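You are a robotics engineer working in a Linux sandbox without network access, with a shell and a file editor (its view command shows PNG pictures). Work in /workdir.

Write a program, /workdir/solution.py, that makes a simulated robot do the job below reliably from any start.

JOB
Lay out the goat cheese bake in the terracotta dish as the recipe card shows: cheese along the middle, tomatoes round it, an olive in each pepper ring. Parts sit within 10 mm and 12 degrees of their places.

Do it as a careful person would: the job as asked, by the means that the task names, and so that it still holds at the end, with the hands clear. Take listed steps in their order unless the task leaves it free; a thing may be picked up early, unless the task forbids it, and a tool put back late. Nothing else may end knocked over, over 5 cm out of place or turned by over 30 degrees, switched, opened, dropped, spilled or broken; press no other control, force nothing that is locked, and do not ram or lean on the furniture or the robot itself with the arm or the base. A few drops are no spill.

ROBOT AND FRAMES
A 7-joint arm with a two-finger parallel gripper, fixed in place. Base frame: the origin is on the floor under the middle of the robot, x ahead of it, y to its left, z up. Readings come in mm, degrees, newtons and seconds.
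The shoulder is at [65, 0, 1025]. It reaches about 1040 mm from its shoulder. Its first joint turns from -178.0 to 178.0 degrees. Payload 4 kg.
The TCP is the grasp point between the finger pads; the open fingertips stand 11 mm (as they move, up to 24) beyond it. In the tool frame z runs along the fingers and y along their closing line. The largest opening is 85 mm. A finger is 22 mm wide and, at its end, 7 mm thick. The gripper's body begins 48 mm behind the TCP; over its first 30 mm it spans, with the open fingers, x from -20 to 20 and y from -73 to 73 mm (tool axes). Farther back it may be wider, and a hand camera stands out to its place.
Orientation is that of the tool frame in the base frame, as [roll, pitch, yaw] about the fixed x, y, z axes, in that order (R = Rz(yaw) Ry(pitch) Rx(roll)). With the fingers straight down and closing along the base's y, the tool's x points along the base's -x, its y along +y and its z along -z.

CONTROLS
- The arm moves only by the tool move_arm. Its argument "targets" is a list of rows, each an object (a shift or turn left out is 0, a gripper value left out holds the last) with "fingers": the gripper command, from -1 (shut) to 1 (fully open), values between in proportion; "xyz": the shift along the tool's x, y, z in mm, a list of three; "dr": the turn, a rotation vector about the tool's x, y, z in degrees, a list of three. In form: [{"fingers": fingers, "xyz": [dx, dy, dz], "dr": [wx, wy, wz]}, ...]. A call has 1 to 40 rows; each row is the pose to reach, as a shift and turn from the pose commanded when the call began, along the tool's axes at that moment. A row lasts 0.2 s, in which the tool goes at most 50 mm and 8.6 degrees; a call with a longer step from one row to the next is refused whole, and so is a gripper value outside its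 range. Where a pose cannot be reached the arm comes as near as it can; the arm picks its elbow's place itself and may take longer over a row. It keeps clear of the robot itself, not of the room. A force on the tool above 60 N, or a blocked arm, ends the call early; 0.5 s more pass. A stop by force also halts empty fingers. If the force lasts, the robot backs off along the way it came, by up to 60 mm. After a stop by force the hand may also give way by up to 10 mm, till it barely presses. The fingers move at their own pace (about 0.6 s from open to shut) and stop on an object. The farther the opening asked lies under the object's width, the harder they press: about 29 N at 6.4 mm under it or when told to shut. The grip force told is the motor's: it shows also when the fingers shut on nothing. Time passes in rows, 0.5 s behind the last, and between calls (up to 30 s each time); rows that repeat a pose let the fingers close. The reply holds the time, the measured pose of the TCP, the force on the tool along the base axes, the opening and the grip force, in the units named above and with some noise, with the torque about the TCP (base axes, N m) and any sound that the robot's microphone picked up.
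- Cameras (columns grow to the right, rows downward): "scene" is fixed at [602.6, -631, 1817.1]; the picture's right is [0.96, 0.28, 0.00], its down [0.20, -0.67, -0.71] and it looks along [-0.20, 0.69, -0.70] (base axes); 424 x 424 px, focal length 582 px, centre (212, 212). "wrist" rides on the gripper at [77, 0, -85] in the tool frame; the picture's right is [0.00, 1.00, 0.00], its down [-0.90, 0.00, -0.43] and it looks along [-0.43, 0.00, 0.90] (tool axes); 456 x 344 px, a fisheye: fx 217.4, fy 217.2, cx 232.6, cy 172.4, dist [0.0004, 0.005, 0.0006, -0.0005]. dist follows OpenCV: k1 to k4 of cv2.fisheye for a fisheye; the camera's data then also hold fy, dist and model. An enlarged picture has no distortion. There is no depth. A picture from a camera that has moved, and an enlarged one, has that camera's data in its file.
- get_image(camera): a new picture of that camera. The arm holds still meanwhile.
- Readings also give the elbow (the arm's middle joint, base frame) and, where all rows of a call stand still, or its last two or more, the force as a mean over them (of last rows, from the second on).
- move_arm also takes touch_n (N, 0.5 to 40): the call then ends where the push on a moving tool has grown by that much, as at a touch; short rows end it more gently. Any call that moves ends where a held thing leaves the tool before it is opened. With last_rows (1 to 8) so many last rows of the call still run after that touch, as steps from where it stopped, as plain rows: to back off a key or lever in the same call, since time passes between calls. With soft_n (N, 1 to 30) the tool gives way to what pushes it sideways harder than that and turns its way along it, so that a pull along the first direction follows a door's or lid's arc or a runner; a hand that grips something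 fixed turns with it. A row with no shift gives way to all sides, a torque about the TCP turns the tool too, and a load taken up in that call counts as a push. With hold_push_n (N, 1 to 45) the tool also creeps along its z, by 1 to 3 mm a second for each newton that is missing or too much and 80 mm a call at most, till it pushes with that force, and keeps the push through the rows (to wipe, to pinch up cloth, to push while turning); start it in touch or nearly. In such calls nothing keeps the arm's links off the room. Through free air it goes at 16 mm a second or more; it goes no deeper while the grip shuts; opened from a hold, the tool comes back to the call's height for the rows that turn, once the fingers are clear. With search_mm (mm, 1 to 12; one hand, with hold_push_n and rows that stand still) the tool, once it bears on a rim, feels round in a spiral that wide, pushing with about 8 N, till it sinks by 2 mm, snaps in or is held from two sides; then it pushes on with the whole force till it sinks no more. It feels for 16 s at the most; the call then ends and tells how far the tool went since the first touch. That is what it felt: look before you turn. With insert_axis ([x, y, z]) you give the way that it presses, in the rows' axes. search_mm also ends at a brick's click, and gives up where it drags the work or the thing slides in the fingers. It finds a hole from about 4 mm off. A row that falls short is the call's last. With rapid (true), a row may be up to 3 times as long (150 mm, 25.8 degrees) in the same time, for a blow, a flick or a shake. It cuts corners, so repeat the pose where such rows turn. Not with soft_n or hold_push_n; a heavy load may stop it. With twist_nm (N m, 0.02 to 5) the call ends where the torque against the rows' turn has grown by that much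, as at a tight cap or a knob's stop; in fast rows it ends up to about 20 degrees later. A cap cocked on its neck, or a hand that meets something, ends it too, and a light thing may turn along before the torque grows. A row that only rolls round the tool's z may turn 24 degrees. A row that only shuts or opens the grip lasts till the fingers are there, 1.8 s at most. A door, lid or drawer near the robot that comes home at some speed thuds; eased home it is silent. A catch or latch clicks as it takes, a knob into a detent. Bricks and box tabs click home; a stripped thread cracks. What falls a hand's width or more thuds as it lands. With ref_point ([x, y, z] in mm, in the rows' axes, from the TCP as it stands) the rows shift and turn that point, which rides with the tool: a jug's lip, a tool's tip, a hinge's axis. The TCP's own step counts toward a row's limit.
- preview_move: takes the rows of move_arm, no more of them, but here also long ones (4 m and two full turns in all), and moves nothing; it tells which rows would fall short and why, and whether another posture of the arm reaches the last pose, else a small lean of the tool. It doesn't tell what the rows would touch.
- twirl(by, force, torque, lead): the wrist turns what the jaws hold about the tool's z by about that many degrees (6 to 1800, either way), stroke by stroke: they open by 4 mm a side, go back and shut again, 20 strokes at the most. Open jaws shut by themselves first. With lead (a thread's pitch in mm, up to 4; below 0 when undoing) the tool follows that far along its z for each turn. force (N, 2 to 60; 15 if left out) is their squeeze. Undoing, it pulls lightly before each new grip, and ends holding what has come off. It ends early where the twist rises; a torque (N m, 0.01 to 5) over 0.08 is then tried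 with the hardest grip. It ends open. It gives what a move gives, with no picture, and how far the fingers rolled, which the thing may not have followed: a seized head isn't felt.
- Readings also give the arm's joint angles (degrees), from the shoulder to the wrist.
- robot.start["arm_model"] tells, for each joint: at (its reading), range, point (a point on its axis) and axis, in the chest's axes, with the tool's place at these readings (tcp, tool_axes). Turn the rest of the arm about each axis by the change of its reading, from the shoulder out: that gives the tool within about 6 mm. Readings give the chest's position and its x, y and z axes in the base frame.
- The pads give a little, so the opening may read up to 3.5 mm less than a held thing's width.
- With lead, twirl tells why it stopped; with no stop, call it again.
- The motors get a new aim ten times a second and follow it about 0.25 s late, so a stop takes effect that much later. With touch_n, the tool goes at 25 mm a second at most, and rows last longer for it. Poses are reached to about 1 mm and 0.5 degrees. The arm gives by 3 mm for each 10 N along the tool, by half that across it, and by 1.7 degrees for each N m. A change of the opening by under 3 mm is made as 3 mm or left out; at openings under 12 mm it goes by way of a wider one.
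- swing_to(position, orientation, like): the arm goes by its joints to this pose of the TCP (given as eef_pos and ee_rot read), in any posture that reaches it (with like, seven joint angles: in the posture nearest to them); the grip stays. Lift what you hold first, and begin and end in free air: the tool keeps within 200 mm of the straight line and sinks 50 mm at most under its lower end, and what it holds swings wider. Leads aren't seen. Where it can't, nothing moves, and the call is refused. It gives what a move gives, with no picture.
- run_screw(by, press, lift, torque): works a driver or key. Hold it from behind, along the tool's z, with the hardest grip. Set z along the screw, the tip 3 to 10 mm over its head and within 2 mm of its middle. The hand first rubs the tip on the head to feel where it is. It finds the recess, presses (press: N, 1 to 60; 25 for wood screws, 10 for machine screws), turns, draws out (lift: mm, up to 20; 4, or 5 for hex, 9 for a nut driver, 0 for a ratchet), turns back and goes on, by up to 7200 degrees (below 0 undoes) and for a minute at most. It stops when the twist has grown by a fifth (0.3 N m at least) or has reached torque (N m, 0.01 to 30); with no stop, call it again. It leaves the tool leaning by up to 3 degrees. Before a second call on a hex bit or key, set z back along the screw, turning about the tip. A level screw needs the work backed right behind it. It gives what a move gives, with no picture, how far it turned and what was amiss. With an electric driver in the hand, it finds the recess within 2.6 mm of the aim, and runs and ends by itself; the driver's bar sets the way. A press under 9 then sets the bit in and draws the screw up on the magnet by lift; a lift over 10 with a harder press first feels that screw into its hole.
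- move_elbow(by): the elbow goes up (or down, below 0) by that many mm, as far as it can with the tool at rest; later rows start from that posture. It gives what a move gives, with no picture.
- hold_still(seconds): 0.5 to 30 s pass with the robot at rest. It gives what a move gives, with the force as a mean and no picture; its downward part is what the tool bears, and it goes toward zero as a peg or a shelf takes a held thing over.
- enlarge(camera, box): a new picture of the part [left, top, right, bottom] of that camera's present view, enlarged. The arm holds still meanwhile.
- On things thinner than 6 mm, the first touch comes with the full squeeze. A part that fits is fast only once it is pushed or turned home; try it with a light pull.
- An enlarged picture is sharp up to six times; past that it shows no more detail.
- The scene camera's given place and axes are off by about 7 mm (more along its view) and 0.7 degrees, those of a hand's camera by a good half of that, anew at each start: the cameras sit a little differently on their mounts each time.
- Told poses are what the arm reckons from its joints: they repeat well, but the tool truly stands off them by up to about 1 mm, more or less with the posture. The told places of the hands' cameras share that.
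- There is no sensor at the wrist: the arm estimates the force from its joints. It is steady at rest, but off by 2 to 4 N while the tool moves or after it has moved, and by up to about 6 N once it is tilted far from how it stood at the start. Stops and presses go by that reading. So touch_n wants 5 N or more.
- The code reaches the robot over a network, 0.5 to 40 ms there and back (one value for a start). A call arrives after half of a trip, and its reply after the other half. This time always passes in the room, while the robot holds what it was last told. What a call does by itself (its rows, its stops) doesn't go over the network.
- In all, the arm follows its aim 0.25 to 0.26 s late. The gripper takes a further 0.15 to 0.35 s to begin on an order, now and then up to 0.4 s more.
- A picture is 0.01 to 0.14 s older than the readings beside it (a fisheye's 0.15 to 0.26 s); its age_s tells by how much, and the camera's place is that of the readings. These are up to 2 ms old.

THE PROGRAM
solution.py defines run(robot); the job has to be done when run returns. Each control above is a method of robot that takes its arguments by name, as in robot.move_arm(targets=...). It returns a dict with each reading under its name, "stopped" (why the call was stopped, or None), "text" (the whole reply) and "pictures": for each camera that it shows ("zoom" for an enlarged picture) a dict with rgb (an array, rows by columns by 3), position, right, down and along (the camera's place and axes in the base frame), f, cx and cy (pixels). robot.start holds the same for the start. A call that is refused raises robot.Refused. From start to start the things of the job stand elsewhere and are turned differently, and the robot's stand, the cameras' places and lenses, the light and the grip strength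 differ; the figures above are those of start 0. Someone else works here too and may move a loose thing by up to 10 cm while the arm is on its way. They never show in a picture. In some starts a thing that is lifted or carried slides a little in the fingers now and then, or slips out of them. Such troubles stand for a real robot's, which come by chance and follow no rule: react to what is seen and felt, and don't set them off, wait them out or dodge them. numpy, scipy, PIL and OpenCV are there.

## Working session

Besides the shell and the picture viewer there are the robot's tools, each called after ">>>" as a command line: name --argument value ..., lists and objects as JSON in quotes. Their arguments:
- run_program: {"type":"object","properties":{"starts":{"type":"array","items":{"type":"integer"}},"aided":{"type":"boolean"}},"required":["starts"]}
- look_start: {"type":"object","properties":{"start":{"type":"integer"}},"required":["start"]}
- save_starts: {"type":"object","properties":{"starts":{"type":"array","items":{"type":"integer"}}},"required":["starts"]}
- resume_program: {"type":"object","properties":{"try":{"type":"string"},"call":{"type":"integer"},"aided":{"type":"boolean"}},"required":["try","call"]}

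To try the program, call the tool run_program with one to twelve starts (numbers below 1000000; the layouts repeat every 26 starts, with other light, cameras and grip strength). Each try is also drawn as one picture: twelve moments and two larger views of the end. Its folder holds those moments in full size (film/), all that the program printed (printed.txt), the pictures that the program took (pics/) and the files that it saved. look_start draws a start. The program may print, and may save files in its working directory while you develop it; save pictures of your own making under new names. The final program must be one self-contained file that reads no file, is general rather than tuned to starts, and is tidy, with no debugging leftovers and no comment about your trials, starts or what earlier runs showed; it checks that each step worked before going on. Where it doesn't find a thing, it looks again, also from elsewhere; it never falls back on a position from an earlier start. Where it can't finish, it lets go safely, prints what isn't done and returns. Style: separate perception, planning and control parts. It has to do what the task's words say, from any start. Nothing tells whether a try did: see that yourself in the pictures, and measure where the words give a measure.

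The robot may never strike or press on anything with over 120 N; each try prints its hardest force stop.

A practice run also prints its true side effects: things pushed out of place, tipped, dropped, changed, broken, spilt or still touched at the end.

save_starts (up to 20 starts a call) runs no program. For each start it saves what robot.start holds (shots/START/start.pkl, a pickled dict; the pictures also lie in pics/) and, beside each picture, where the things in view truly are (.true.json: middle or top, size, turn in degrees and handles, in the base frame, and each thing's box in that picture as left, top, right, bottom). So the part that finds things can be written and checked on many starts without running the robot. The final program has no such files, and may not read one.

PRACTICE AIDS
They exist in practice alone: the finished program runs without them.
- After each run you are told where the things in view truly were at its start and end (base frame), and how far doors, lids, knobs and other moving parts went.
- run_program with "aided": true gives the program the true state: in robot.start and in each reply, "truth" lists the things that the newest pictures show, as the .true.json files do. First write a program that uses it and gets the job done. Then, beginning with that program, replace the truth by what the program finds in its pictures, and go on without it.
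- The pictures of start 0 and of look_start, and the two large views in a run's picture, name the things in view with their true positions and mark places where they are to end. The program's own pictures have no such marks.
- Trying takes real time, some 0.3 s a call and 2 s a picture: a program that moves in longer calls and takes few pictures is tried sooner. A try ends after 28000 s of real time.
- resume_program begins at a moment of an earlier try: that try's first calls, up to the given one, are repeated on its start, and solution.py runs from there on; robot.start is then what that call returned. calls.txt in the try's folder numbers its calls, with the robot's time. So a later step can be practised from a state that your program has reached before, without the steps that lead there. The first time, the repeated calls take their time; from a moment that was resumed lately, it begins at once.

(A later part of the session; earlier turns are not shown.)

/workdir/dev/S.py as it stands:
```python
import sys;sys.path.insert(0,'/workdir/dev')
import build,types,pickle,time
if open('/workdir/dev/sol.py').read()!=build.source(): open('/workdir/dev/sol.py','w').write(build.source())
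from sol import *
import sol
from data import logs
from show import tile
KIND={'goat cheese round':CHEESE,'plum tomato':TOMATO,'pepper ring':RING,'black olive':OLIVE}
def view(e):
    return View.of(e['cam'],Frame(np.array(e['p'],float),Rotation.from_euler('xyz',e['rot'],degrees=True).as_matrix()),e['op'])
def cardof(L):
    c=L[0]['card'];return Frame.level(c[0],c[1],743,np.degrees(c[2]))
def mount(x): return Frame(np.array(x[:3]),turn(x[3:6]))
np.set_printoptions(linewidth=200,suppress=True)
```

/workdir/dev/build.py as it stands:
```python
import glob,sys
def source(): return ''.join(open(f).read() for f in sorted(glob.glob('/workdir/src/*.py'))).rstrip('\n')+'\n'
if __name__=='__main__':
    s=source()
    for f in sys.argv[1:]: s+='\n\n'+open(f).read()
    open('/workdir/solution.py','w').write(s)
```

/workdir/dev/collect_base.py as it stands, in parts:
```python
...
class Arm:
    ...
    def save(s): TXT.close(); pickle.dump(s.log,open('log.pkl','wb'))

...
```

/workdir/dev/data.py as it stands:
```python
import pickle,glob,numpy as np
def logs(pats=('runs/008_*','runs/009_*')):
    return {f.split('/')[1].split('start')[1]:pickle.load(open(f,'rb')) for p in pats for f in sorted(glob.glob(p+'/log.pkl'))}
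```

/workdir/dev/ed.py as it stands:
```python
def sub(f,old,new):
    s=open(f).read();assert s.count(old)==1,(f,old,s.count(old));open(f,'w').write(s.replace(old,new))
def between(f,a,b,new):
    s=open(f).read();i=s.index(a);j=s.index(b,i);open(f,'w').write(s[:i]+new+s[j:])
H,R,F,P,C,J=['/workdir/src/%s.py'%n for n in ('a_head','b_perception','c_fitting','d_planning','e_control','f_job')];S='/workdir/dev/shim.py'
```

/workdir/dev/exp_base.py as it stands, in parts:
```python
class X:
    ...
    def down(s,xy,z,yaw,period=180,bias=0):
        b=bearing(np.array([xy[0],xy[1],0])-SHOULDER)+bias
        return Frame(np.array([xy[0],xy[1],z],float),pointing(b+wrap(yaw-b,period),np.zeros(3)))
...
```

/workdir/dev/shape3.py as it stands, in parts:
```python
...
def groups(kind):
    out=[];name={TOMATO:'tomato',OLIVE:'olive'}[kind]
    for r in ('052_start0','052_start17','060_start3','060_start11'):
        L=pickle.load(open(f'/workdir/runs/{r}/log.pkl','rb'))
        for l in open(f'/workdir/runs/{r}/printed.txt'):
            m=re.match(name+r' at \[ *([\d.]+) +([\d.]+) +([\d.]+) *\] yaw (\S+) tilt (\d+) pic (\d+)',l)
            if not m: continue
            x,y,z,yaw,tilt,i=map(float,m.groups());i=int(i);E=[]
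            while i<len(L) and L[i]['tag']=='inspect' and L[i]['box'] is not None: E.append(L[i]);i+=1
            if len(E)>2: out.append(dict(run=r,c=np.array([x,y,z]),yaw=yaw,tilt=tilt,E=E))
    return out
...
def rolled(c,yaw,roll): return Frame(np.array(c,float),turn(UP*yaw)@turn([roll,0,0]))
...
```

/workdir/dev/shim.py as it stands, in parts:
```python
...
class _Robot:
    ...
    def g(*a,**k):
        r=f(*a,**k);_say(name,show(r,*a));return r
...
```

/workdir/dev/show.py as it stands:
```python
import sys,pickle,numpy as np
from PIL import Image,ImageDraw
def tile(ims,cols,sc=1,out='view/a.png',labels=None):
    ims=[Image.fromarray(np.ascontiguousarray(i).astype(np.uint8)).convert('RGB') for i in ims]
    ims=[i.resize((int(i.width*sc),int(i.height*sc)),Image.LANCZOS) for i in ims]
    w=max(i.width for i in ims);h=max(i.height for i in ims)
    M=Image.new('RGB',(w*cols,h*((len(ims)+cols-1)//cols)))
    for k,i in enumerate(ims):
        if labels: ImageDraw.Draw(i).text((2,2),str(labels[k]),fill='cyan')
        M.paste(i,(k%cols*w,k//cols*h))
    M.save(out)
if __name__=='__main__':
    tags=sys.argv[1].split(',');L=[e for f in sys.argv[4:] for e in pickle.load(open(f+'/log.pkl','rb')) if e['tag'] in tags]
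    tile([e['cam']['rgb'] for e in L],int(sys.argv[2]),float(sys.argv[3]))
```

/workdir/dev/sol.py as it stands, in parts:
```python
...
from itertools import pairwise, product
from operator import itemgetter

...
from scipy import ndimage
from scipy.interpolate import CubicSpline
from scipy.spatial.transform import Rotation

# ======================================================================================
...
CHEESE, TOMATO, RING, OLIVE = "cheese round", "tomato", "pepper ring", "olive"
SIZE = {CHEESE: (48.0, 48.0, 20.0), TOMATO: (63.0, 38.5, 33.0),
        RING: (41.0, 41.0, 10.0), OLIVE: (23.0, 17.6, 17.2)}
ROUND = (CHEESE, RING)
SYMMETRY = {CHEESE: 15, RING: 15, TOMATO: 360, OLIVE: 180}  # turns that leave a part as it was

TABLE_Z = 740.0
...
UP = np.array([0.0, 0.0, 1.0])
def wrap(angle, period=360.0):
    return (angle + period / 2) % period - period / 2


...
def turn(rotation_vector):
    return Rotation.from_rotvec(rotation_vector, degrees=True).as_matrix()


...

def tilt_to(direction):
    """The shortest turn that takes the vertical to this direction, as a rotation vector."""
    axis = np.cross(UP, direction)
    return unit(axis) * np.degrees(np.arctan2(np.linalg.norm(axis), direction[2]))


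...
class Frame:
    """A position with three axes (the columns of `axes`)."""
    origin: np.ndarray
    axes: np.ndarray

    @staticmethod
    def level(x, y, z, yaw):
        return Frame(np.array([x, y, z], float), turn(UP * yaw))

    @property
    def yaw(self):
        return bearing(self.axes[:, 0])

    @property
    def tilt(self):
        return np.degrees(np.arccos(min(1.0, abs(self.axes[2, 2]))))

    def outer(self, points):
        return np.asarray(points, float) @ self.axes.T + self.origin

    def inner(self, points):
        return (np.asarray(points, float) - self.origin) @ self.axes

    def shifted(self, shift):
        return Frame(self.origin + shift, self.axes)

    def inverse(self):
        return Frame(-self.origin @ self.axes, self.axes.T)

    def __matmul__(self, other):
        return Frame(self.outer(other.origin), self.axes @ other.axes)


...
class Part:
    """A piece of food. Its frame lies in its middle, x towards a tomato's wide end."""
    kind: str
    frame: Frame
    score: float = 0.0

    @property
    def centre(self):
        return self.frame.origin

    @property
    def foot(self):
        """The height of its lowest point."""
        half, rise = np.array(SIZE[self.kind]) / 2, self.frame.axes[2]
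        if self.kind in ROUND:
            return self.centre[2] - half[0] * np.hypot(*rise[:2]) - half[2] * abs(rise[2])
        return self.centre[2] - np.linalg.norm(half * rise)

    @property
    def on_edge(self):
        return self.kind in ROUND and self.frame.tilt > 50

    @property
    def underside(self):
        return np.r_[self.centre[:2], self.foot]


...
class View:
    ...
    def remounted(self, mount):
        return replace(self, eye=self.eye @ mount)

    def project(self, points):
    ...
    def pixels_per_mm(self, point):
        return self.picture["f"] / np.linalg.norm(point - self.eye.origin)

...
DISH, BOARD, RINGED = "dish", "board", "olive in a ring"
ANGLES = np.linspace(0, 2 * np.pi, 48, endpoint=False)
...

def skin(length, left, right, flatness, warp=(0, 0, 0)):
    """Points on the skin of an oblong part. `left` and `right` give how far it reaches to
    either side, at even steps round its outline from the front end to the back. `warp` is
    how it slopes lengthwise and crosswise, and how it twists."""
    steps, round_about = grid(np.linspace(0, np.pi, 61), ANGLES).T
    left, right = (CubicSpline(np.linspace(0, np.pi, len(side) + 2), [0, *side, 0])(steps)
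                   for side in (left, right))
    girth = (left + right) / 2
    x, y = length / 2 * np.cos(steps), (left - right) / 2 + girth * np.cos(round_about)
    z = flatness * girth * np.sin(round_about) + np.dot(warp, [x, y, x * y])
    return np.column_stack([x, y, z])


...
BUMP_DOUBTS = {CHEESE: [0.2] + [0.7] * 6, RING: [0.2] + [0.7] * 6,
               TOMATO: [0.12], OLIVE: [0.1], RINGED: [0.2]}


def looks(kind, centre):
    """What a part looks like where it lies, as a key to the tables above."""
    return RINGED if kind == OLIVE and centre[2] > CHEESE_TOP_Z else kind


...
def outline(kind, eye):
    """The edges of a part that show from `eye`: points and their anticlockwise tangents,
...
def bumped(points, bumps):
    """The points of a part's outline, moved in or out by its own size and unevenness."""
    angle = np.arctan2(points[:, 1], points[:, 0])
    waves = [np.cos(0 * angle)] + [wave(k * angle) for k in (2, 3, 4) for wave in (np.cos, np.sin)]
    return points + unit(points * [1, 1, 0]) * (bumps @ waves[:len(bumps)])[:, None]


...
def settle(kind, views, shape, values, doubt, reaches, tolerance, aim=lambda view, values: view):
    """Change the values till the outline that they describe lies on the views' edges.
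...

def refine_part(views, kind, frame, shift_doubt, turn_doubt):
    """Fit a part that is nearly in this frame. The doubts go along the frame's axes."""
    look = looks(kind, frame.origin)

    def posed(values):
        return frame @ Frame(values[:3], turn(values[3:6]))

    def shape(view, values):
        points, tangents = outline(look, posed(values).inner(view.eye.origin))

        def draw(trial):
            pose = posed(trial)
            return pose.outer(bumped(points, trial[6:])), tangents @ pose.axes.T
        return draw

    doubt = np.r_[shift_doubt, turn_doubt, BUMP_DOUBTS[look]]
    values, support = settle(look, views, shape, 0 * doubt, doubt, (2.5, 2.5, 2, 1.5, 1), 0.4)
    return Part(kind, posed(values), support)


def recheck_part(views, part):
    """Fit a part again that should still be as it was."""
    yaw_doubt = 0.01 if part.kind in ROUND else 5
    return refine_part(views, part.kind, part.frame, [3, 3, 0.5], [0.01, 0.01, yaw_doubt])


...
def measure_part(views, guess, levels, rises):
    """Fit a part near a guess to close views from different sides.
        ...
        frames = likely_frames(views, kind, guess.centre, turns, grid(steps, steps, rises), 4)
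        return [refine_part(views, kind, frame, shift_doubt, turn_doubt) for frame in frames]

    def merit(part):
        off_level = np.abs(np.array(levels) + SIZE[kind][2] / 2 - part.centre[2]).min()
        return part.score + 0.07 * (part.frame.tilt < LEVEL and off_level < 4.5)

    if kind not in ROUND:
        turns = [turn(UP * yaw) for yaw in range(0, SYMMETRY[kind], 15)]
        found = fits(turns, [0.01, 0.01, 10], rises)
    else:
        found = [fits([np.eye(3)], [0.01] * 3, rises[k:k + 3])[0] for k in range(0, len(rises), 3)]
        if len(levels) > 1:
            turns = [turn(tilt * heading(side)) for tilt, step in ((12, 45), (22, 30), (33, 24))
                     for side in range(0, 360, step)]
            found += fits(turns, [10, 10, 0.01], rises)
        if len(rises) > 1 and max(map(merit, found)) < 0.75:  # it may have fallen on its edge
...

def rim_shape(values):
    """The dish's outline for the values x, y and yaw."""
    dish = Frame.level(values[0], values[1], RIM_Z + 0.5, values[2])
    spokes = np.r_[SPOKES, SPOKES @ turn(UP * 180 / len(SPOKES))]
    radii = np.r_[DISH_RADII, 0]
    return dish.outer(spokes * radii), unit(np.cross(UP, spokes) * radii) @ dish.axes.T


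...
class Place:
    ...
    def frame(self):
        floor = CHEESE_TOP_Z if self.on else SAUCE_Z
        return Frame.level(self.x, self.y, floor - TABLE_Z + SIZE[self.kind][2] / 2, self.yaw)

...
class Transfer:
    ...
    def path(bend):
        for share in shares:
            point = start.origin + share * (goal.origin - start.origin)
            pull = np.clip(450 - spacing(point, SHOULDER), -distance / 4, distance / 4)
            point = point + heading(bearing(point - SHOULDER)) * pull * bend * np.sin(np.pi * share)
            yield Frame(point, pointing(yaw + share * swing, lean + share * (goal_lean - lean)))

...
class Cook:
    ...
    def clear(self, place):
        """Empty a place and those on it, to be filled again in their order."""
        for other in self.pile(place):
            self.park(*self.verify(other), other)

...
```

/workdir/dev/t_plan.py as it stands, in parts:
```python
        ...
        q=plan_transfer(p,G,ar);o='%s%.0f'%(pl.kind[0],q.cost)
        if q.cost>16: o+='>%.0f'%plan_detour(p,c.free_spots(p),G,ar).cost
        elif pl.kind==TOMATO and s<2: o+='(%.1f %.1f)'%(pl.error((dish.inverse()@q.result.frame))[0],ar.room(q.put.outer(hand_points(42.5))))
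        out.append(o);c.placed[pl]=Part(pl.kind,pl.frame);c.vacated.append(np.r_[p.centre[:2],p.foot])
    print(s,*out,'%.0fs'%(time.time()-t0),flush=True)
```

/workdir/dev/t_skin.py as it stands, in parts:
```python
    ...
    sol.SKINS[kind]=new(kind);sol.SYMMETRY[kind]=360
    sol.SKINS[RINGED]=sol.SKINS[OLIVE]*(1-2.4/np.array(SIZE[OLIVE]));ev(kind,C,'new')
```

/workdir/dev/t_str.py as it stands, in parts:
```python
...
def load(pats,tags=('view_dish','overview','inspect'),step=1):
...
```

View /workdir/view/a.png

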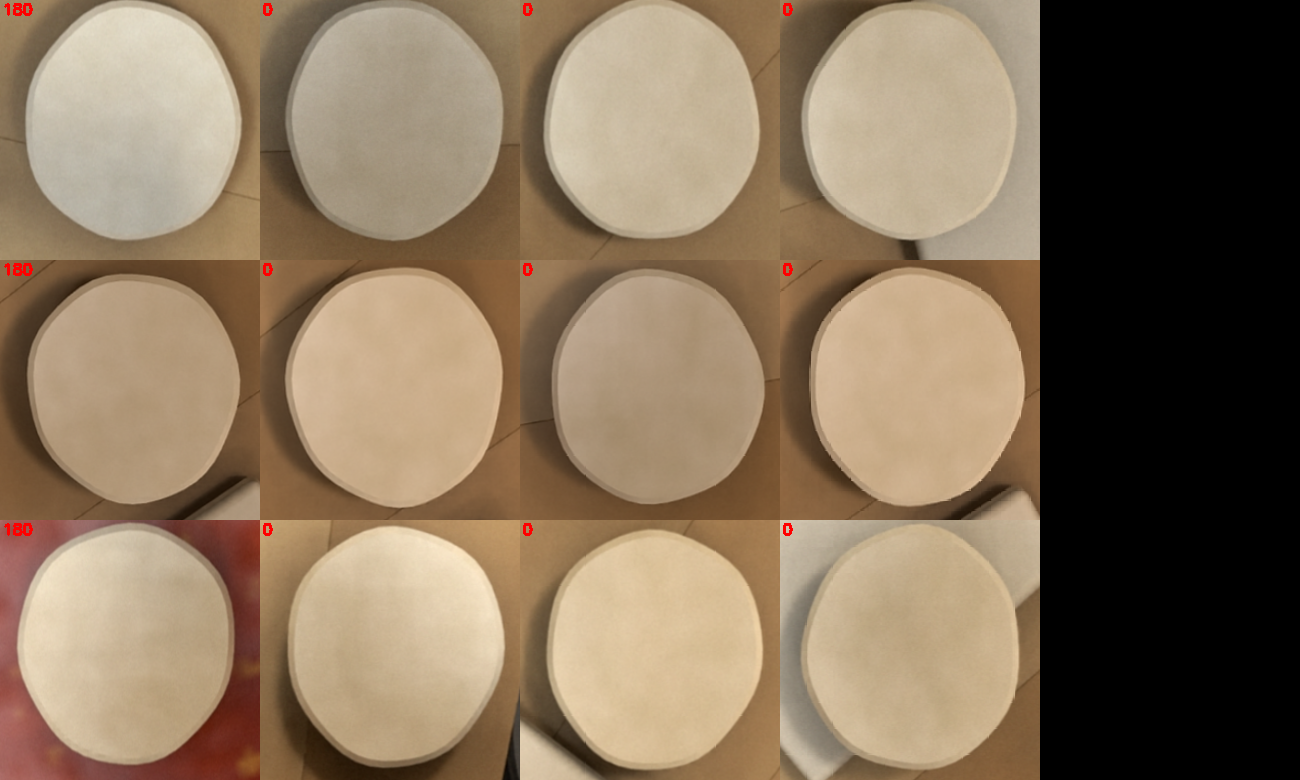

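```bash
cd /workdir; python3 - <<'E'
from PIL import Image
import numpy as np,pickle
ims=[pickle.load(open('shots/%d/start.pkl'%s,'rb'))['pictures']['scene']['rgb'] for s in (1,2,3,5,7,8,11,13,15,18,20,24)]
Image.fromarray(np.vstack([np.hstack(ims[i:i+4]) for i in range(0,12,4)])).resize((1400,1050)).save('view/a.png')
E
```

```text
(no output)
```

View /workdir/view/a.png

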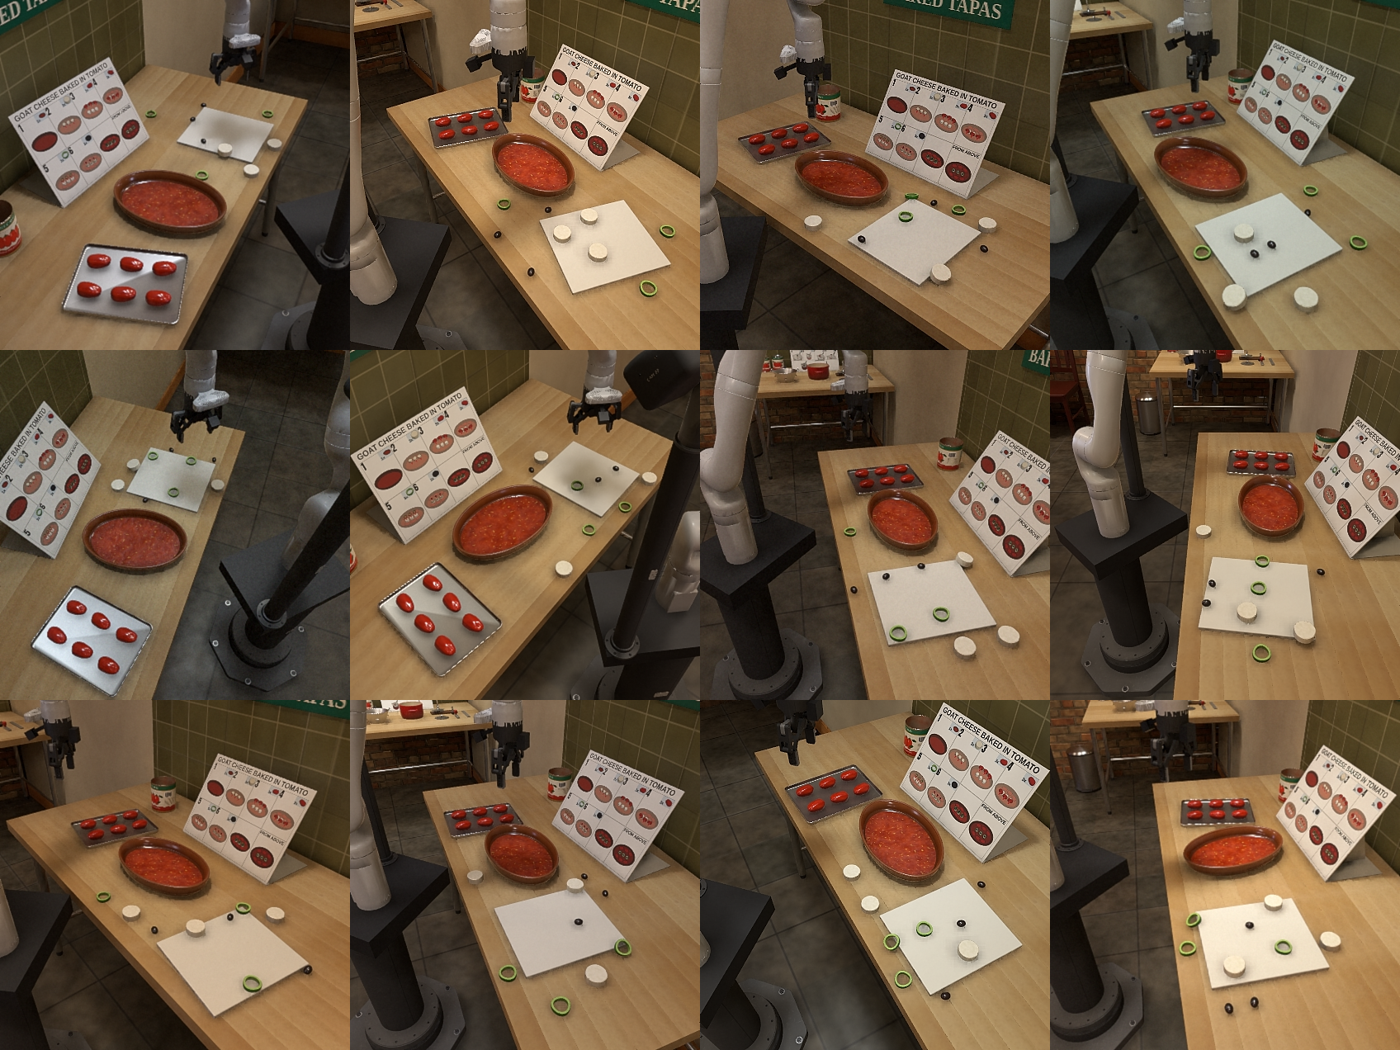

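```bash
cd /workdir; sed -i 's/400\*\*2/314.3**2/; s/420\*\*2/420.8**2/; s/2\*400\*d/2*314.3*d/' dev/t_j7.py; python3 dev/t_j7.py 047_start44 047_start50 047_start51 047_start53 047_start54 047_start45 047_start47 047_start48 047_start55 047_start56; sed -i 's/c.vacated.append(np.r_\[p.centre\[:2\],p.foot\])/c.vacated.append(p)/' dev/t_plan.py; python3 dev/t_plan.py > /tmp/plan_old.txt; cat /tmp/plan_old.txt; grep -c "did not get there" runs/04[2-7]*/trace.txt | grep -v ':0'; python3 -c "
import pickle,numpy as np
for k in 'to':
    x,N,M,F=pickle.load(open('/tmp/shape2_%s.pkl'%k,'rb'));print(x[:2].round(1),x[2:].reshape(N,M).round(1 if k=='t' else 2).tolist())"
```

```text
1579
0 10 1223 old [ 5. 13. 31.] new [ 5. 13. 33.]
10 20 306 old [ 4. 12. 35.] new [ 4. 12. 35.]
20 35 50 old [ 2.  8. 68.] new [ 2. 11. 69.]
tilt out j6 j7 j3 old new
[[  24   17   19  -33   34  -44 -102]]
Still running in the background as job /tmp/bash_jobs.1000/15e81592ffed (pid 13844).
```

```bash
cat /tmp/plan_old.txt; top -bn1 | head -12 | tail -6
```

```text
0 c0 c2 c0 t20>26 t20>26 t3(1.5 3.2) t20>26 t20>29 t2(1.5 3.2) p0 p1 p0 o4 o4 o4 53s
1 c0 c0 c0 t19>25 t20>26 t4(1.5 3.3) t19>26 t22>31 t5(1.5 3.3) p0 p0 p7 o4 o4 o3 45s
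2 c0 c0 c0 t22>29 t21>27 t6 t21>27 t23>32 t4 p0 p0 p6 o4 o5 o4 57s
3 c0 c0 c2 t21>26 t20>26 t3 t21>27 t20>29 t2 p0 p0 p0 o4 o4 o4 72s
4 c0 c0 c0 t20>26 t20>26 t2 t21>27 t20>27 t2 p0 p0 p0 o4 o5 o4 70s
5 c0 c0 c0 t20>26 t20>26 t2 t21>27 t20>28 t2 p2 p0 p0 o4 o4 o4 43s
6 c0 c4 c0 t19>25 t19>25 t2 t19>25 t20>30 t4 p5 p0 p0 o3 o3 o4 33s
7 c0 c0 c0 t20>26 t20>26 t2 t20>26 t20>29 t2 p0 p0 p0 o3 o3 o4 37s
8 c0 c0 c0 t20>26 t21>27 t3 t21>27 t20>28 t3 p0 p0 p0 o4 o4 o4 49s
9 c0 c3 c1 t20>26 t19>25 t2 t19>25 t20>26 t2 p0 p1 p0 o3 o4 o4 46s
10 c0 c3 c0 t21>27 t21>27 t3 t21>27 t21>29 t3 p0 p0 p0 o4 o4 o4 48s
  PID USER      PR  NI    VIRT    RES    SHR S  %CPU  %MEM     TIME+ COMMAND
13851 agent     20   0  619536 142512  58000 R  98.6   3.5   9:48.90 python3.13
    1 root      10 -10   68372  15332   9976 S   0.0   0.4   5:10.64 process_a+
    2 root      20   0       0      0      0 S   0.0   0.0   0:00.02 kthreadd
    3 root      20   0       0      0      0 S   0.0   0.0   0:00.00 pool_work+
    4 root       0 -20       0      0      0 I   0.0   0.0   0:00.00 kworker/R+
```

```bash
cd /workdir; kill -- -$(cat /tmp/bash_jobs.1000/15e81592ffed/pid); sed -i 's/if q.cost>16:/if q.cost>c.AWKWARD[pl.kind]:/' dev/t_plan.py; export OMP_NUM_THREADS=1 OPENBLAS_NUM_THREADS=1; timeout 400 python3 dev/t_plan.py > /tmp/plan_old.txt; cat /tmp/plan_old.txt;  python3 -c "
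import pickle,numpy as np
for k in 'to':
    x,N,M,F=pickle.load(open('/tmp/shape2_%s.pkl'%k,'rb'));print(x[:2].round(2),x[2:].reshape(N,M).round(1 if k=='t' else 2).tolist())"
```

```text
0 c0 c2 c0 t20(0.0 -2.1) t20(0.0 -2.1) t3(1.5 3.2) t20(0.0 -2.1) t20(1.5 -1.3) t2(1.5 3.2) p0 p1 p0 o4 o4 o4 2s
1 c0 c0 c0 t19(0.0 -2.1) t20(0.0 -2.1) t4(1.5 3.3) t19(0.0 -2.1) t22(1.5 -1.2) t5(1.5 3.3) p0 p0 p7 o4 o4 o3 2s
2 c0 c0 c0 t22 t21 t6 t21 t23 t4 p0 p0 p6 o4 o5 o4 3s
3 c0 c0 c2 t21 t20 t3 t21 t20 t2 p0 p0 p0 o4 o4 o4 4s
4 c0 c0 c0 t20 t20 t2 t21 t20 t2 p0 p0 p0 o4 o5 o4 2s
5 c0 c0 c0 t20 t20 t2 t21 t20 t2 p2 p0 p0 o4 o4 o4 2s
6 c0 c4 c0 t19 t19 t2 t19 t20 t4 p5 p0 p0 o3 o3 o4 1s
7 c0 c0 c0 t20 t20 t2 t20 t20 t2 p0 p0 p0 o3 o3 o4 2s
8 c0 c0 c0 t20 t21 t3 t21 t20 t3 p0 p0 p0 o4 o4 o4 3s
9 c0 c3 c1 t20 t19 t2 t19 t20 t2 p0 p1 p0 o3 o4 o4 2s
10 c0 c3 c0 t21 t21 t3 t21 t21 t3 p0 p0 p0 o4 o4 o4 2s
11 c0 c4 c0 t20 t20 t2 t21 t20 t3 p0 p0 p0 o4 o4 o4 2s
12 c0 c4 c0 t20 t20 t2 t20 t20 t2 p0 p0 p0 o4 o4 o4 2s
13 c0 c1 c0 t21 t21 t3 t21 t21 t3 p0 p0 p0 o4 o4 o4 2s
14 c2 c0 c0 t20 t20 t2 t21 t20 t2 p1 p0 p0 o4 o4 o4 2s
15 c0 c0 c0 t20 t20 t2 t21 t20 t2 p0 p0 p0 o4 o4 o7 2s
16 c0 c0 c0 t20 t20 t2 t21 t20 t3 p0 p0 p0 o6 o4 o4 2s
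17 c0 c0 c0 t20 t20 t3 t21 t20 t3 p0 p0 p0 o4 o4 o4 2s
18 c0 c0 c0 t20 t20 t2 t21 t20 t2 p0 p0 p0 o12 o4 o16 3s
19 c0 c0 c4 t19 t20 t2 t19 t19 t2 p3 p0 p0 o4 o4 o6 2s
20 c0 c0 c0 t22 t21 t4 t21 t21 t5 p0 p0 p0 o4 o11 o4 2s
21 c2 c0 c0 t20 t20 t2 t19 t20 t3 p0 p0 p0 o3 o4 o3 2s
22 c0 c0 c0 t20 t20 t2 t21 t20 t2 p0 p1 p0 o4 o4 o4 2s
23 c0 c0 c0 t20 t19 t2 t19 t20 t2 p0 p2 p0 o6 o4 o3 2s
24 c0 c4 c0 t20 t19 t2 t19 t20 t2 p1 p0 p0 o4 o3 o3 1s
25 c0 c0 c2 t19 t19 t2 t19 t19 t2 p0 p0 p0 o3 o6 o3 2s
[61.74 16.17] [[1.2, 4.6, 4.1, 8.0, 8.3, 7.3, 10.2, 8.8], [14.0, 13.8, 11.5, 14.3, 15.4, 13.6, 14.0, 16.7], [17.7, 15.6, 15.3, 16.5, 18.9, 15.4, 11.7, 19.7], [17.7, 16.4, 15.3, 17.1, 19.0, 18.3, 17.3, 19.8], [16.7, 15.3, 13.5, 15.7, 16.8, 17.6, 17.8, 17.3], [13.2, 12.2, 10.2, 12.3, 13.6, 14.2, 15.1, 13.9], [7.7, 6.7, 4.8, 6.5, 9.1, 9.3, 8.7, 7.5]]
[22.84  8.51] [[4.33, 3.79, 3.75, 4.11, 5.07, 4.82], [7.47, 6.92, 7.14, 7.71, 8.37, 8.28], [8.63, 8.09, 8.02, 8.86, 9.44, 9.37], [7.58, 7.01, 7.17, 7.95, 8.34, 8.34], [4.77, 3.99, 4.06, 4.39, 5.35, 5.18]]
```

```bash
cd /workdir/dev; cat > e_roll.py <<'E'
from ed import *
sub(H,"from scipy.interpolate import CubicSpline\n","from scipy.interpolate import CubicSpline\nfrom scipy.signal import resample\n")
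sub(H,"TOMATO: (63.0, 38.5, 33.0)","TOMATO: (61.7, 38.5, 33.0)")
sub(H,"SYMMETRY = {CHEESE: 15, RING: 15, TOMATO: 360, OLIVE: 180}  # turns that leave a part as it was\n","")
sub(H,'''def tilt_to(direction):''','''def yawed_and_rolled(yaw, roll):
    return turn(UP * yaw) @ turn([roll, 0, 0])


def tilt_to(direction):''')
sub(H,'''    score: float = 0.0

    @property
    def centre''','''    score: float = 0.0

    @staticmethod
    def lying(kind, underside, axes):
        return Part(kind, Frame(underside - UP * Part(kind, Frame(0 * UP, axes)).foot, axes))

    @property
    def centre''')
sub(H,'''    @property
    def on_edge(self):
        return self.kind in ROUND and self.frame.tilt > 50

    @property
    def underside(self):
        return np.r_[self.centre[:2], self.foot]
''','''    @property
    def underside(self):
        return np.r_[self.centre[:2], self.foot]

    @property
    def on_edge(self):
        return self.kind in ROUND and self.frame.tilt > 50

    @property
    def roll(self):
        """How far it is turned about its long axis."""
        return np.degrees(np.arctan2(self.frame.axes[2, 1], self.frame.axes[2, 2]))

    @property
    def rolled_over(self):
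        return self.kind not in ROUND and abs(self.roll) > 30

    def upright(self):
        """The part as it would lie if it had not rolled."""
        return replace(self, frame=Frame.level(*self.centre, self.frame.yaw))
''')
between(F,"def skin(","SKINS[RINGED]",'''def skin(length, flat, radii):
    """Points on the skin of an oblong part, whose flat underside lies `flat` below its axis.
    The radii go by rows from its front end to its back, and in each row once round."""
    steps = np.linspace(0, np.pi, 61)
    radii = np.pad(radii, ((1, 1), (0, 0)))
    radii = CubicSpline(np.linspace(0, np.pi, len(radii)), radii)(steps)
    radii = resample(radii, len(ANGLES), axis=1)
    return np.column_stack([np.repeat(length / 2 * np.cos(steps), len(ANGLES)),
                            (radii * np.cos(ANGLES)).ravel(),
                            np.maximum(radii * np.sin(ANGLES), -flat).ravel()])


SKINS = {TOMATO: skin(61.7, 16.2, [[1.2, 4.6, 4.1, 8.0, 8.3, 7.3, 10.2, 8.8],
                                   [14.0, 13.8, 11.5, 14.3, 15.4, 13.6, 14.0, 16.7],
                                   [17.7, 15.6, 15.3, 16.5, 18.9, 15.4, 11.7, 19.7],
                                   [17.7, 16.4, 15.3, 17.1, 19.0, 18.3, 17.3, 19.8],
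                                   [16.7, 15.3, 13.5, 15.7, 16.8, 17.6, 17.8, 17.3],
                                   [13.2, 12.2, 10.2, 12.3, 13.6, 14.2, 15.1, 13.9],
                                   [7.7, 6.7, 4.8, 6.5, 9.1, 9.3, 8.7, 7.5]]),
         OLIVE: skin(22.84, 8.5, [[4.33, 3.79, 3.75, 4.11, 5.07, 4.82],
                                  [7.47, 6.92, 7.14, 7.71, 8.37, 8.28],
                                  [8.63, 8.09, 8.02, 8.86, 9.44, 9.37],
                                  [7.58, 7.01, 7.17, 7.95, 8.34, 8.34],
                                  [4.77, 3.99, 4.06, 4.39, 5.35, 5.18]])}
''')
between(F,"def refine_part(","def recheck_part",'''def refine_part(views, kind, frame, shift_doubt, turn_doubt, tolerance=0.4, slack=()):
    """Fit a part that is nearly in this frame. The doubts go along the frame's axes.
    With slack, the last view may be off by so much to the right and down."""
    look = looks(kind, frame.origin)
    bumps = slice(6, 6 + len(BUMP_DOUBTS[look]))

    def posed(values):
        return frame @ Frame(values[:3], turn(values[3:6]))

    def shape(view, values):
        points, tangents = outline(look, posed(values).inner(view.eye.origin))

        def draw(trial):
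            pose = posed(trial)
            return pose.outer(bumped(points, trial[bumps])), tangents @ pose.axes.T
        return draw

    def aim(view, values):
        loose = slack and view is views[-1]
        return view.remounted(Frame.level(*values[-2:], 0, 0)) if loose else view

    doubt = np.r_[shift_doubt, turn_doubt, BUMP_DOUBTS[look], slack]
    values, support = settle(look, views, shape, 0 * doubt, doubt, (2.5, 2.5, 2, 1.5, 1),
                             tolerance, aim)
    return Part(kind, posed(values), support)


''')
sub(F,"for yaw in range(0, SYMMETRY[kind], 15)]","for yaw in range(0, 360, 15)]")
sub(F,'''def rim_shape(values):''','''def measure_roll(views, part):
    """An oblong part that was fitted as upright, with its roll if it has rolled over.
    That shows only in fine differences of its outline."""
    def best(rolls, turn_doubt):
        frames = [part.frame @ Frame(0 * UP, yawed_and_rolled(end, roll))
                  for end, roll in product((0, 180), rolls)]
        return max((refine_part(views, part.kind, frame, [3, 3, 3], turn_doubt,
                                FINE_TOLERANCE[part.kind], slack=(1, 1)) for frame in frames),
                   key=attrgetter("score"))

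    upright, anyhow = best([0], [0.01, 0.01, 5]), best(range(0, 360, 30), [10, 10, 10])
    if not anyhow.rolled_over or anyhow.score < upright.score + 0.05:
        return part
    lying = Part.lying(part.kind, np.r_[anyhow.centre[:2], part.foot],
                       yawed_and_rolled(anyhow.frame.yaw, anyhow.roll))
    return replace(lying, score=max(part.score, anyhow.score))


def rim_shape(values):''')
sub(F,'''               TOMATO: [0.12], OLIVE: [0.1], RINGED: [0.2]}
''','''               TOMATO: [0.12], OLIVE: [0.1], RINGED: [0.2]}
FINE_TOLERANCE = {TOMATO: 0.3, OLIVE: 0.12}  # how closely an outline can be matched at best
''')
sub(H,"from operator import itemgetter","from operator import attrgetter, itemgetter")
E
python3 e_roll.py; cd ..; cat > dev/t_roll3.py <<'E'
from S import *
from shape3 import groups,vw
def views(c): return [view(e).remounted(mount(e['mount'])) for e in c['E']]
kind={'t':TOMATO,'o':OLIVE}[sys.argv[1]];C=pickle.load(open('/tmp/c3_%s.pkl'%kind[:3],'rb'))
D=[(c['run'],c['t']['tilt'],np.array(c['t']['centre'],float),c['t']['yaw'],c) for c in C if c['tag']=='inspect' and (kind==TOMATO or c['t']['centre'][2]<775)]
D+=[('m'+g['run'][4:],g['tilt'],g['c'],g['yaw'],dict(E=g['E'][:2])) for g in groups(kind)]
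del C
rp=sol.refine_part;LOG=[]
def spy(*a,**k):
    r=rp(*a,**k)
    if k.get('slack'): LOG.append(r)
    return r
sol.refine_part=spy;M=[];t0=time.time()
for run,tilt,c,yaw,e in D:
    V=views(e);p=measure_part(V,Part(kind,Frame.level(*c,0)),[c[2]-SIZE[kind][2]/2],np.arange(-6,7,3));LOG.clear()
    q=measure_roll(V,p);up=max(r.score for r in LOG[:2]);b=max(LOG[2:],key=lambda r:r.score);br=max((r for r in LOG[2:] if r.rolled_over),key=lambda r:r.score)
    if tilt<=6: M.append([br.score-up,up])
    if tilt>6 or br.score>up+.02: print('%-12s %3d z%d sc %.2f | up %.2f any %.2f r%4.0f e%4.0f rolled %.2f %s'%(run,tilt,c[2],p.score,up,b.score,b.roll,wrap(b.frame.yaw-yaw),br.score,'**' if q.rolled_over!=(tilt>25) else ''),flush=True)
print(len(M),np.percentile(M,[0,10,50,90,100],axis=0).T.round(2),(time.time()-t0)/len(D))
E
python3 -c "import sys;sys.path.insert(0,'dev');import S"; export OMP_NUM_THREADS=1 OPENBLAS_NUM_THREADS=1; (timeout 570 python3 dev/t_roll3.py t) > /tmp/a.txt 2>&1 & (timeout 570 python3 dev/t_roll3.py o) > /tmp/b.txt 2>&1; wait; cat /tmp/a.txt /tmp/b.txt
```

```text
047_start44  158 z759 sc 0.54 | up 0.52 any 0.60 r 170 e   2 rolled 0.60 
047_start50  123 z768 sc 0.58 | up 0.53 any 0.66 r 119 e   2 rolled 0.66 
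047_start50  123 z768 sc 0.64 | up 0.57 any 0.62 r  -6 e   3 rolled 0.62 **
047_start50  123 z768 sc 0.49 | up 0.51 any 0.54 r  37 e   1 rolled 0.54 **
047_start8   166 z759 sc 0.47 | up 0.49 any 0.63 r 173 e  -1 rolled 0.63 
034_start17    1 z760 sc 0.46 | up 0.44 any 0.52 r 114 e-178 rolled 0.52 **
034_start22  117 z761 sc 0.54 | up 0.57 any 0.63 r -12 e   2 rolled 0.62 **
mstart3      155 z767 sc 0.61 | up 0.52 any 0.70 r-150 e   0 rolled 0.70 
mstart3      158 z767 sc 0.60 | up 0.61 any 0.63 r 163 e   2 rolled 0.63 **
mstart3       64 z770 sc 0.51 | up 0.50 any 0.65 r  62 e   1 rolled 0.65 
mstart11       0 z768 sc 0.64 | up 0.57 any 0.62 r 134 e 178 rolled 0.62 
mstart11      64 z770 sc 0.36 | up 0.33 any 0.52 r  59 e   3 rolled 0.52 
mstart11     158 z767 sc 0.63 | up 0.58 any 0.63 r 171 e   2 rolled 0.63 
mstart11     155 z767 sc 0.60 | up 0.55 any 0.67 r-148 e   0 rolled 0.67 
mstart11     155 z767 sc 0.53 | up 0.48 any 0.64 r-149 e   0 rolled 0.64 
mstart11     110 z768 sc 0.47 | up 0.43 any 0.58 r-111 e  -1 rolled 0.58 
mstart11      45 z771 sc 0.48 | up 0.44 any 0.57 r -54 e  -6 rolled 0.57 
84 [[-0.26 -0.23 -0.18 -0.09  0.08]
 [ 0.44  0.68  0.78  0.8   0.82]] 1.2972186550949558
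047_start52   19 z749 sc 0.77 | up 0.50 any 0.55 r  68 e   6 rolled 0.55 **
047_start52  125 z748 sc 0.82 | up 0.60 any 0.80 r-133 e   1 rolled 0.80 
047_start54  104 z748 sc 0.75 | up 0.54 any 0.72 r -93 e  -1 rolled 0.72 
047_start54  104 z748 sc 0.63 | up 0.43 any 0.50 r  -6 e  -2 rolled 0.48 **
034_start12  143 z748 sc 0.62 | up 0.63 any 0.78 r-150 e  -1 rolled 0.78 
034_start12  143 z760 sc 0.84 | up 0.70 any 0.80 r -52 e-180 rolled 0.80 
042_start12    0 z748 sc 0.86 | up 0.69 any 0.72 r -30 e   0 rolled 0.72 
042_start17   70 z760 sc 0.65 | up 0.53 any 0.66 r  26 e-180 rolled 0.64 **
042_start22  167 z759 sc 0.66 | up 0.46 any 0.58 r-165 e  -1 rolled 0.58 
042_start22  167 z759 sc 0.64 | up 0.44 any 0.56 r -58 e-177 rolled 0.56 
042_start22  167 z759 sc 0.76 | up 0.41 any 0.57 r-128 e-178 rolled 0.57 
043_start22  167 z759 sc 0.68 | up 0.46 any 0.57 r -22 e  -1 rolled 0.57 **
043_start22  167 z759 sc 0.66 | up 0.47 any 0.58 r 134 e-177 rolled 0.58 
043_start22  167 z760 sc 0.86 | up 0.63 any 0.78 r 168 e   1 rolled 0.78 
044_start19   82 z763 sc 0.58 | up 0.37 any 0.39 r  38 e 179 rolled 0.39 **
044_start19   84 z763 sc 0.54 | up 0.26 any 0.43 r 162 e  26 rolled 0.43 
044_start19   83 z762 sc 0.49 | up 0.33 any 0.51 r -79 e-175 rolled 0.51 
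045_start41   75 z749 sc 0.72 | up 0.57 any 0.68 r  51 e 179 rolled 0.68 
045_start41   54 z749 sc 0.76 | up 0.67 any 0.76 r  55 e   0 rolled 0.76 
045_start46  125 z748 sc 0.80 | up 0.59 any 0.78 r-120 e  -1 rolled 0.78 
045_start46  125 z748 sc 0.75 | up 0.56 any 0.71 r-119 e   0 rolled 0.71 
045_start46    0 z748 sc 0.74 | up 0.71 any 0.75 r -26 e   1 rolled 0.75 
mstart17      82 z760 sc 0.72 | up 0.54 any 0.69 r 117 e   1 rolled 0.69 
mstart17     141 z760 sc 0.75 | up 0.54 any 0.66 r 115 e  -0 rolled 0.66 
mstart17     150 z759 sc 0.77 | up 0.56 any 0.67 r 138 e  -0 rolled 0.67 
mstart17      70 z761 sc 0.75 | up 0.57 any 0.69 r-124 e   1 rolled 0.69 
mstart3        0 z760 sc 0.71 | up 0.50 any 0.60 r -11 e  -0 rolled 0.57 
mstart3       54 z761 sc 0.70 | up 0.55 any 0.72 r  55 e   0 rolled 0.72 
mstart3      108 z760 sc 0.76 | up 0.51 any 0.66 r-109 e   0 rolled 0.66 
mstart3      150 z759 sc 0.77 | up 0.56 any 0.71 r 133 e  -0 rolled 0.71 
mstart3      167 z760 sc 0.79 | up 0.62 any 0.72 r-170 e   0 rolled 0.72 
mstart3      125 z760 sc 0.78 | up 0.57 any 0.69 r-114 e-178 rolled 0.69 
mstart3       82 z760 sc 0.75 | up 0.57 any 0.72 r -80 e   1 rolled 0.72 
81 [[-0.1  -0.07 -0.02  0.01  0.07]
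 [ 0.5   0.72  0.79  0.82  0.83]] 1.3178751941199776
```

```bash
cd /workdir; cat > dev/v_fp.py <<'E'
from S import *
from shape3 import groups,vw
from PIL import Image
def views(c): return [view(e).remounted(mount(e['mount'])) for e in c['E']]
kind=TOMATO;C=pickle.load(open('/tmp/c3_tom.pkl','rb'))
D=[(c['t']['tilt'],np.array(c['t']['centre'],float),c) for c in C if c['tag']=='inspect' and (c['run']=='034_start17' or c['run']=='047_start44' and c['t']['tilt']>100)]+[(g['tilt'],g['c'],dict(E=g['E'][:2])) for g in groups(kind) if g['run']=='060_start11' and g['tilt']==0]
rows=[]
for tilt,c,e in D:
    V=views(e);p=measure_part(V,Part(kind,Frame.level(*c,0)),[c[2]-SIZE[kind][2]/2],np.arange(-6,7,3));row=[]
    for v in V:
        im=v.picture['rgb'].copy();pts,_=outline(kind,p.frame.inner(v.eye.origin))
        for q in v.project(p.frame.outer(pts)): cv2.circle(im,(int(q[0]),int(q[1])),2,(0,255,255),-1)
        R=int(v.pixels_per_mm(c)*42);im=cv2.resize(cv2.getRectSubPix(im,(2*R,2*R),tuple(map(float,v.project(c)))),(330,330),interpolation=cv2.INTER_AREA);cv2.putText(im,'%d %.2f'%(tilt,p.score),(2,14),0,.5,(255,255,0),2);row.append(im)
    rows.append(np.hstack(row))
rows+=[0*rows[0]]*(len(rows)%2)
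Image.fromarray(np.vstack([np.hstack(rows[i:i+2]) for i in range(0,len(rows),2)])).save('view/a.png')
E
python3 dev/v_fp.py
```

```text
(no output)
```

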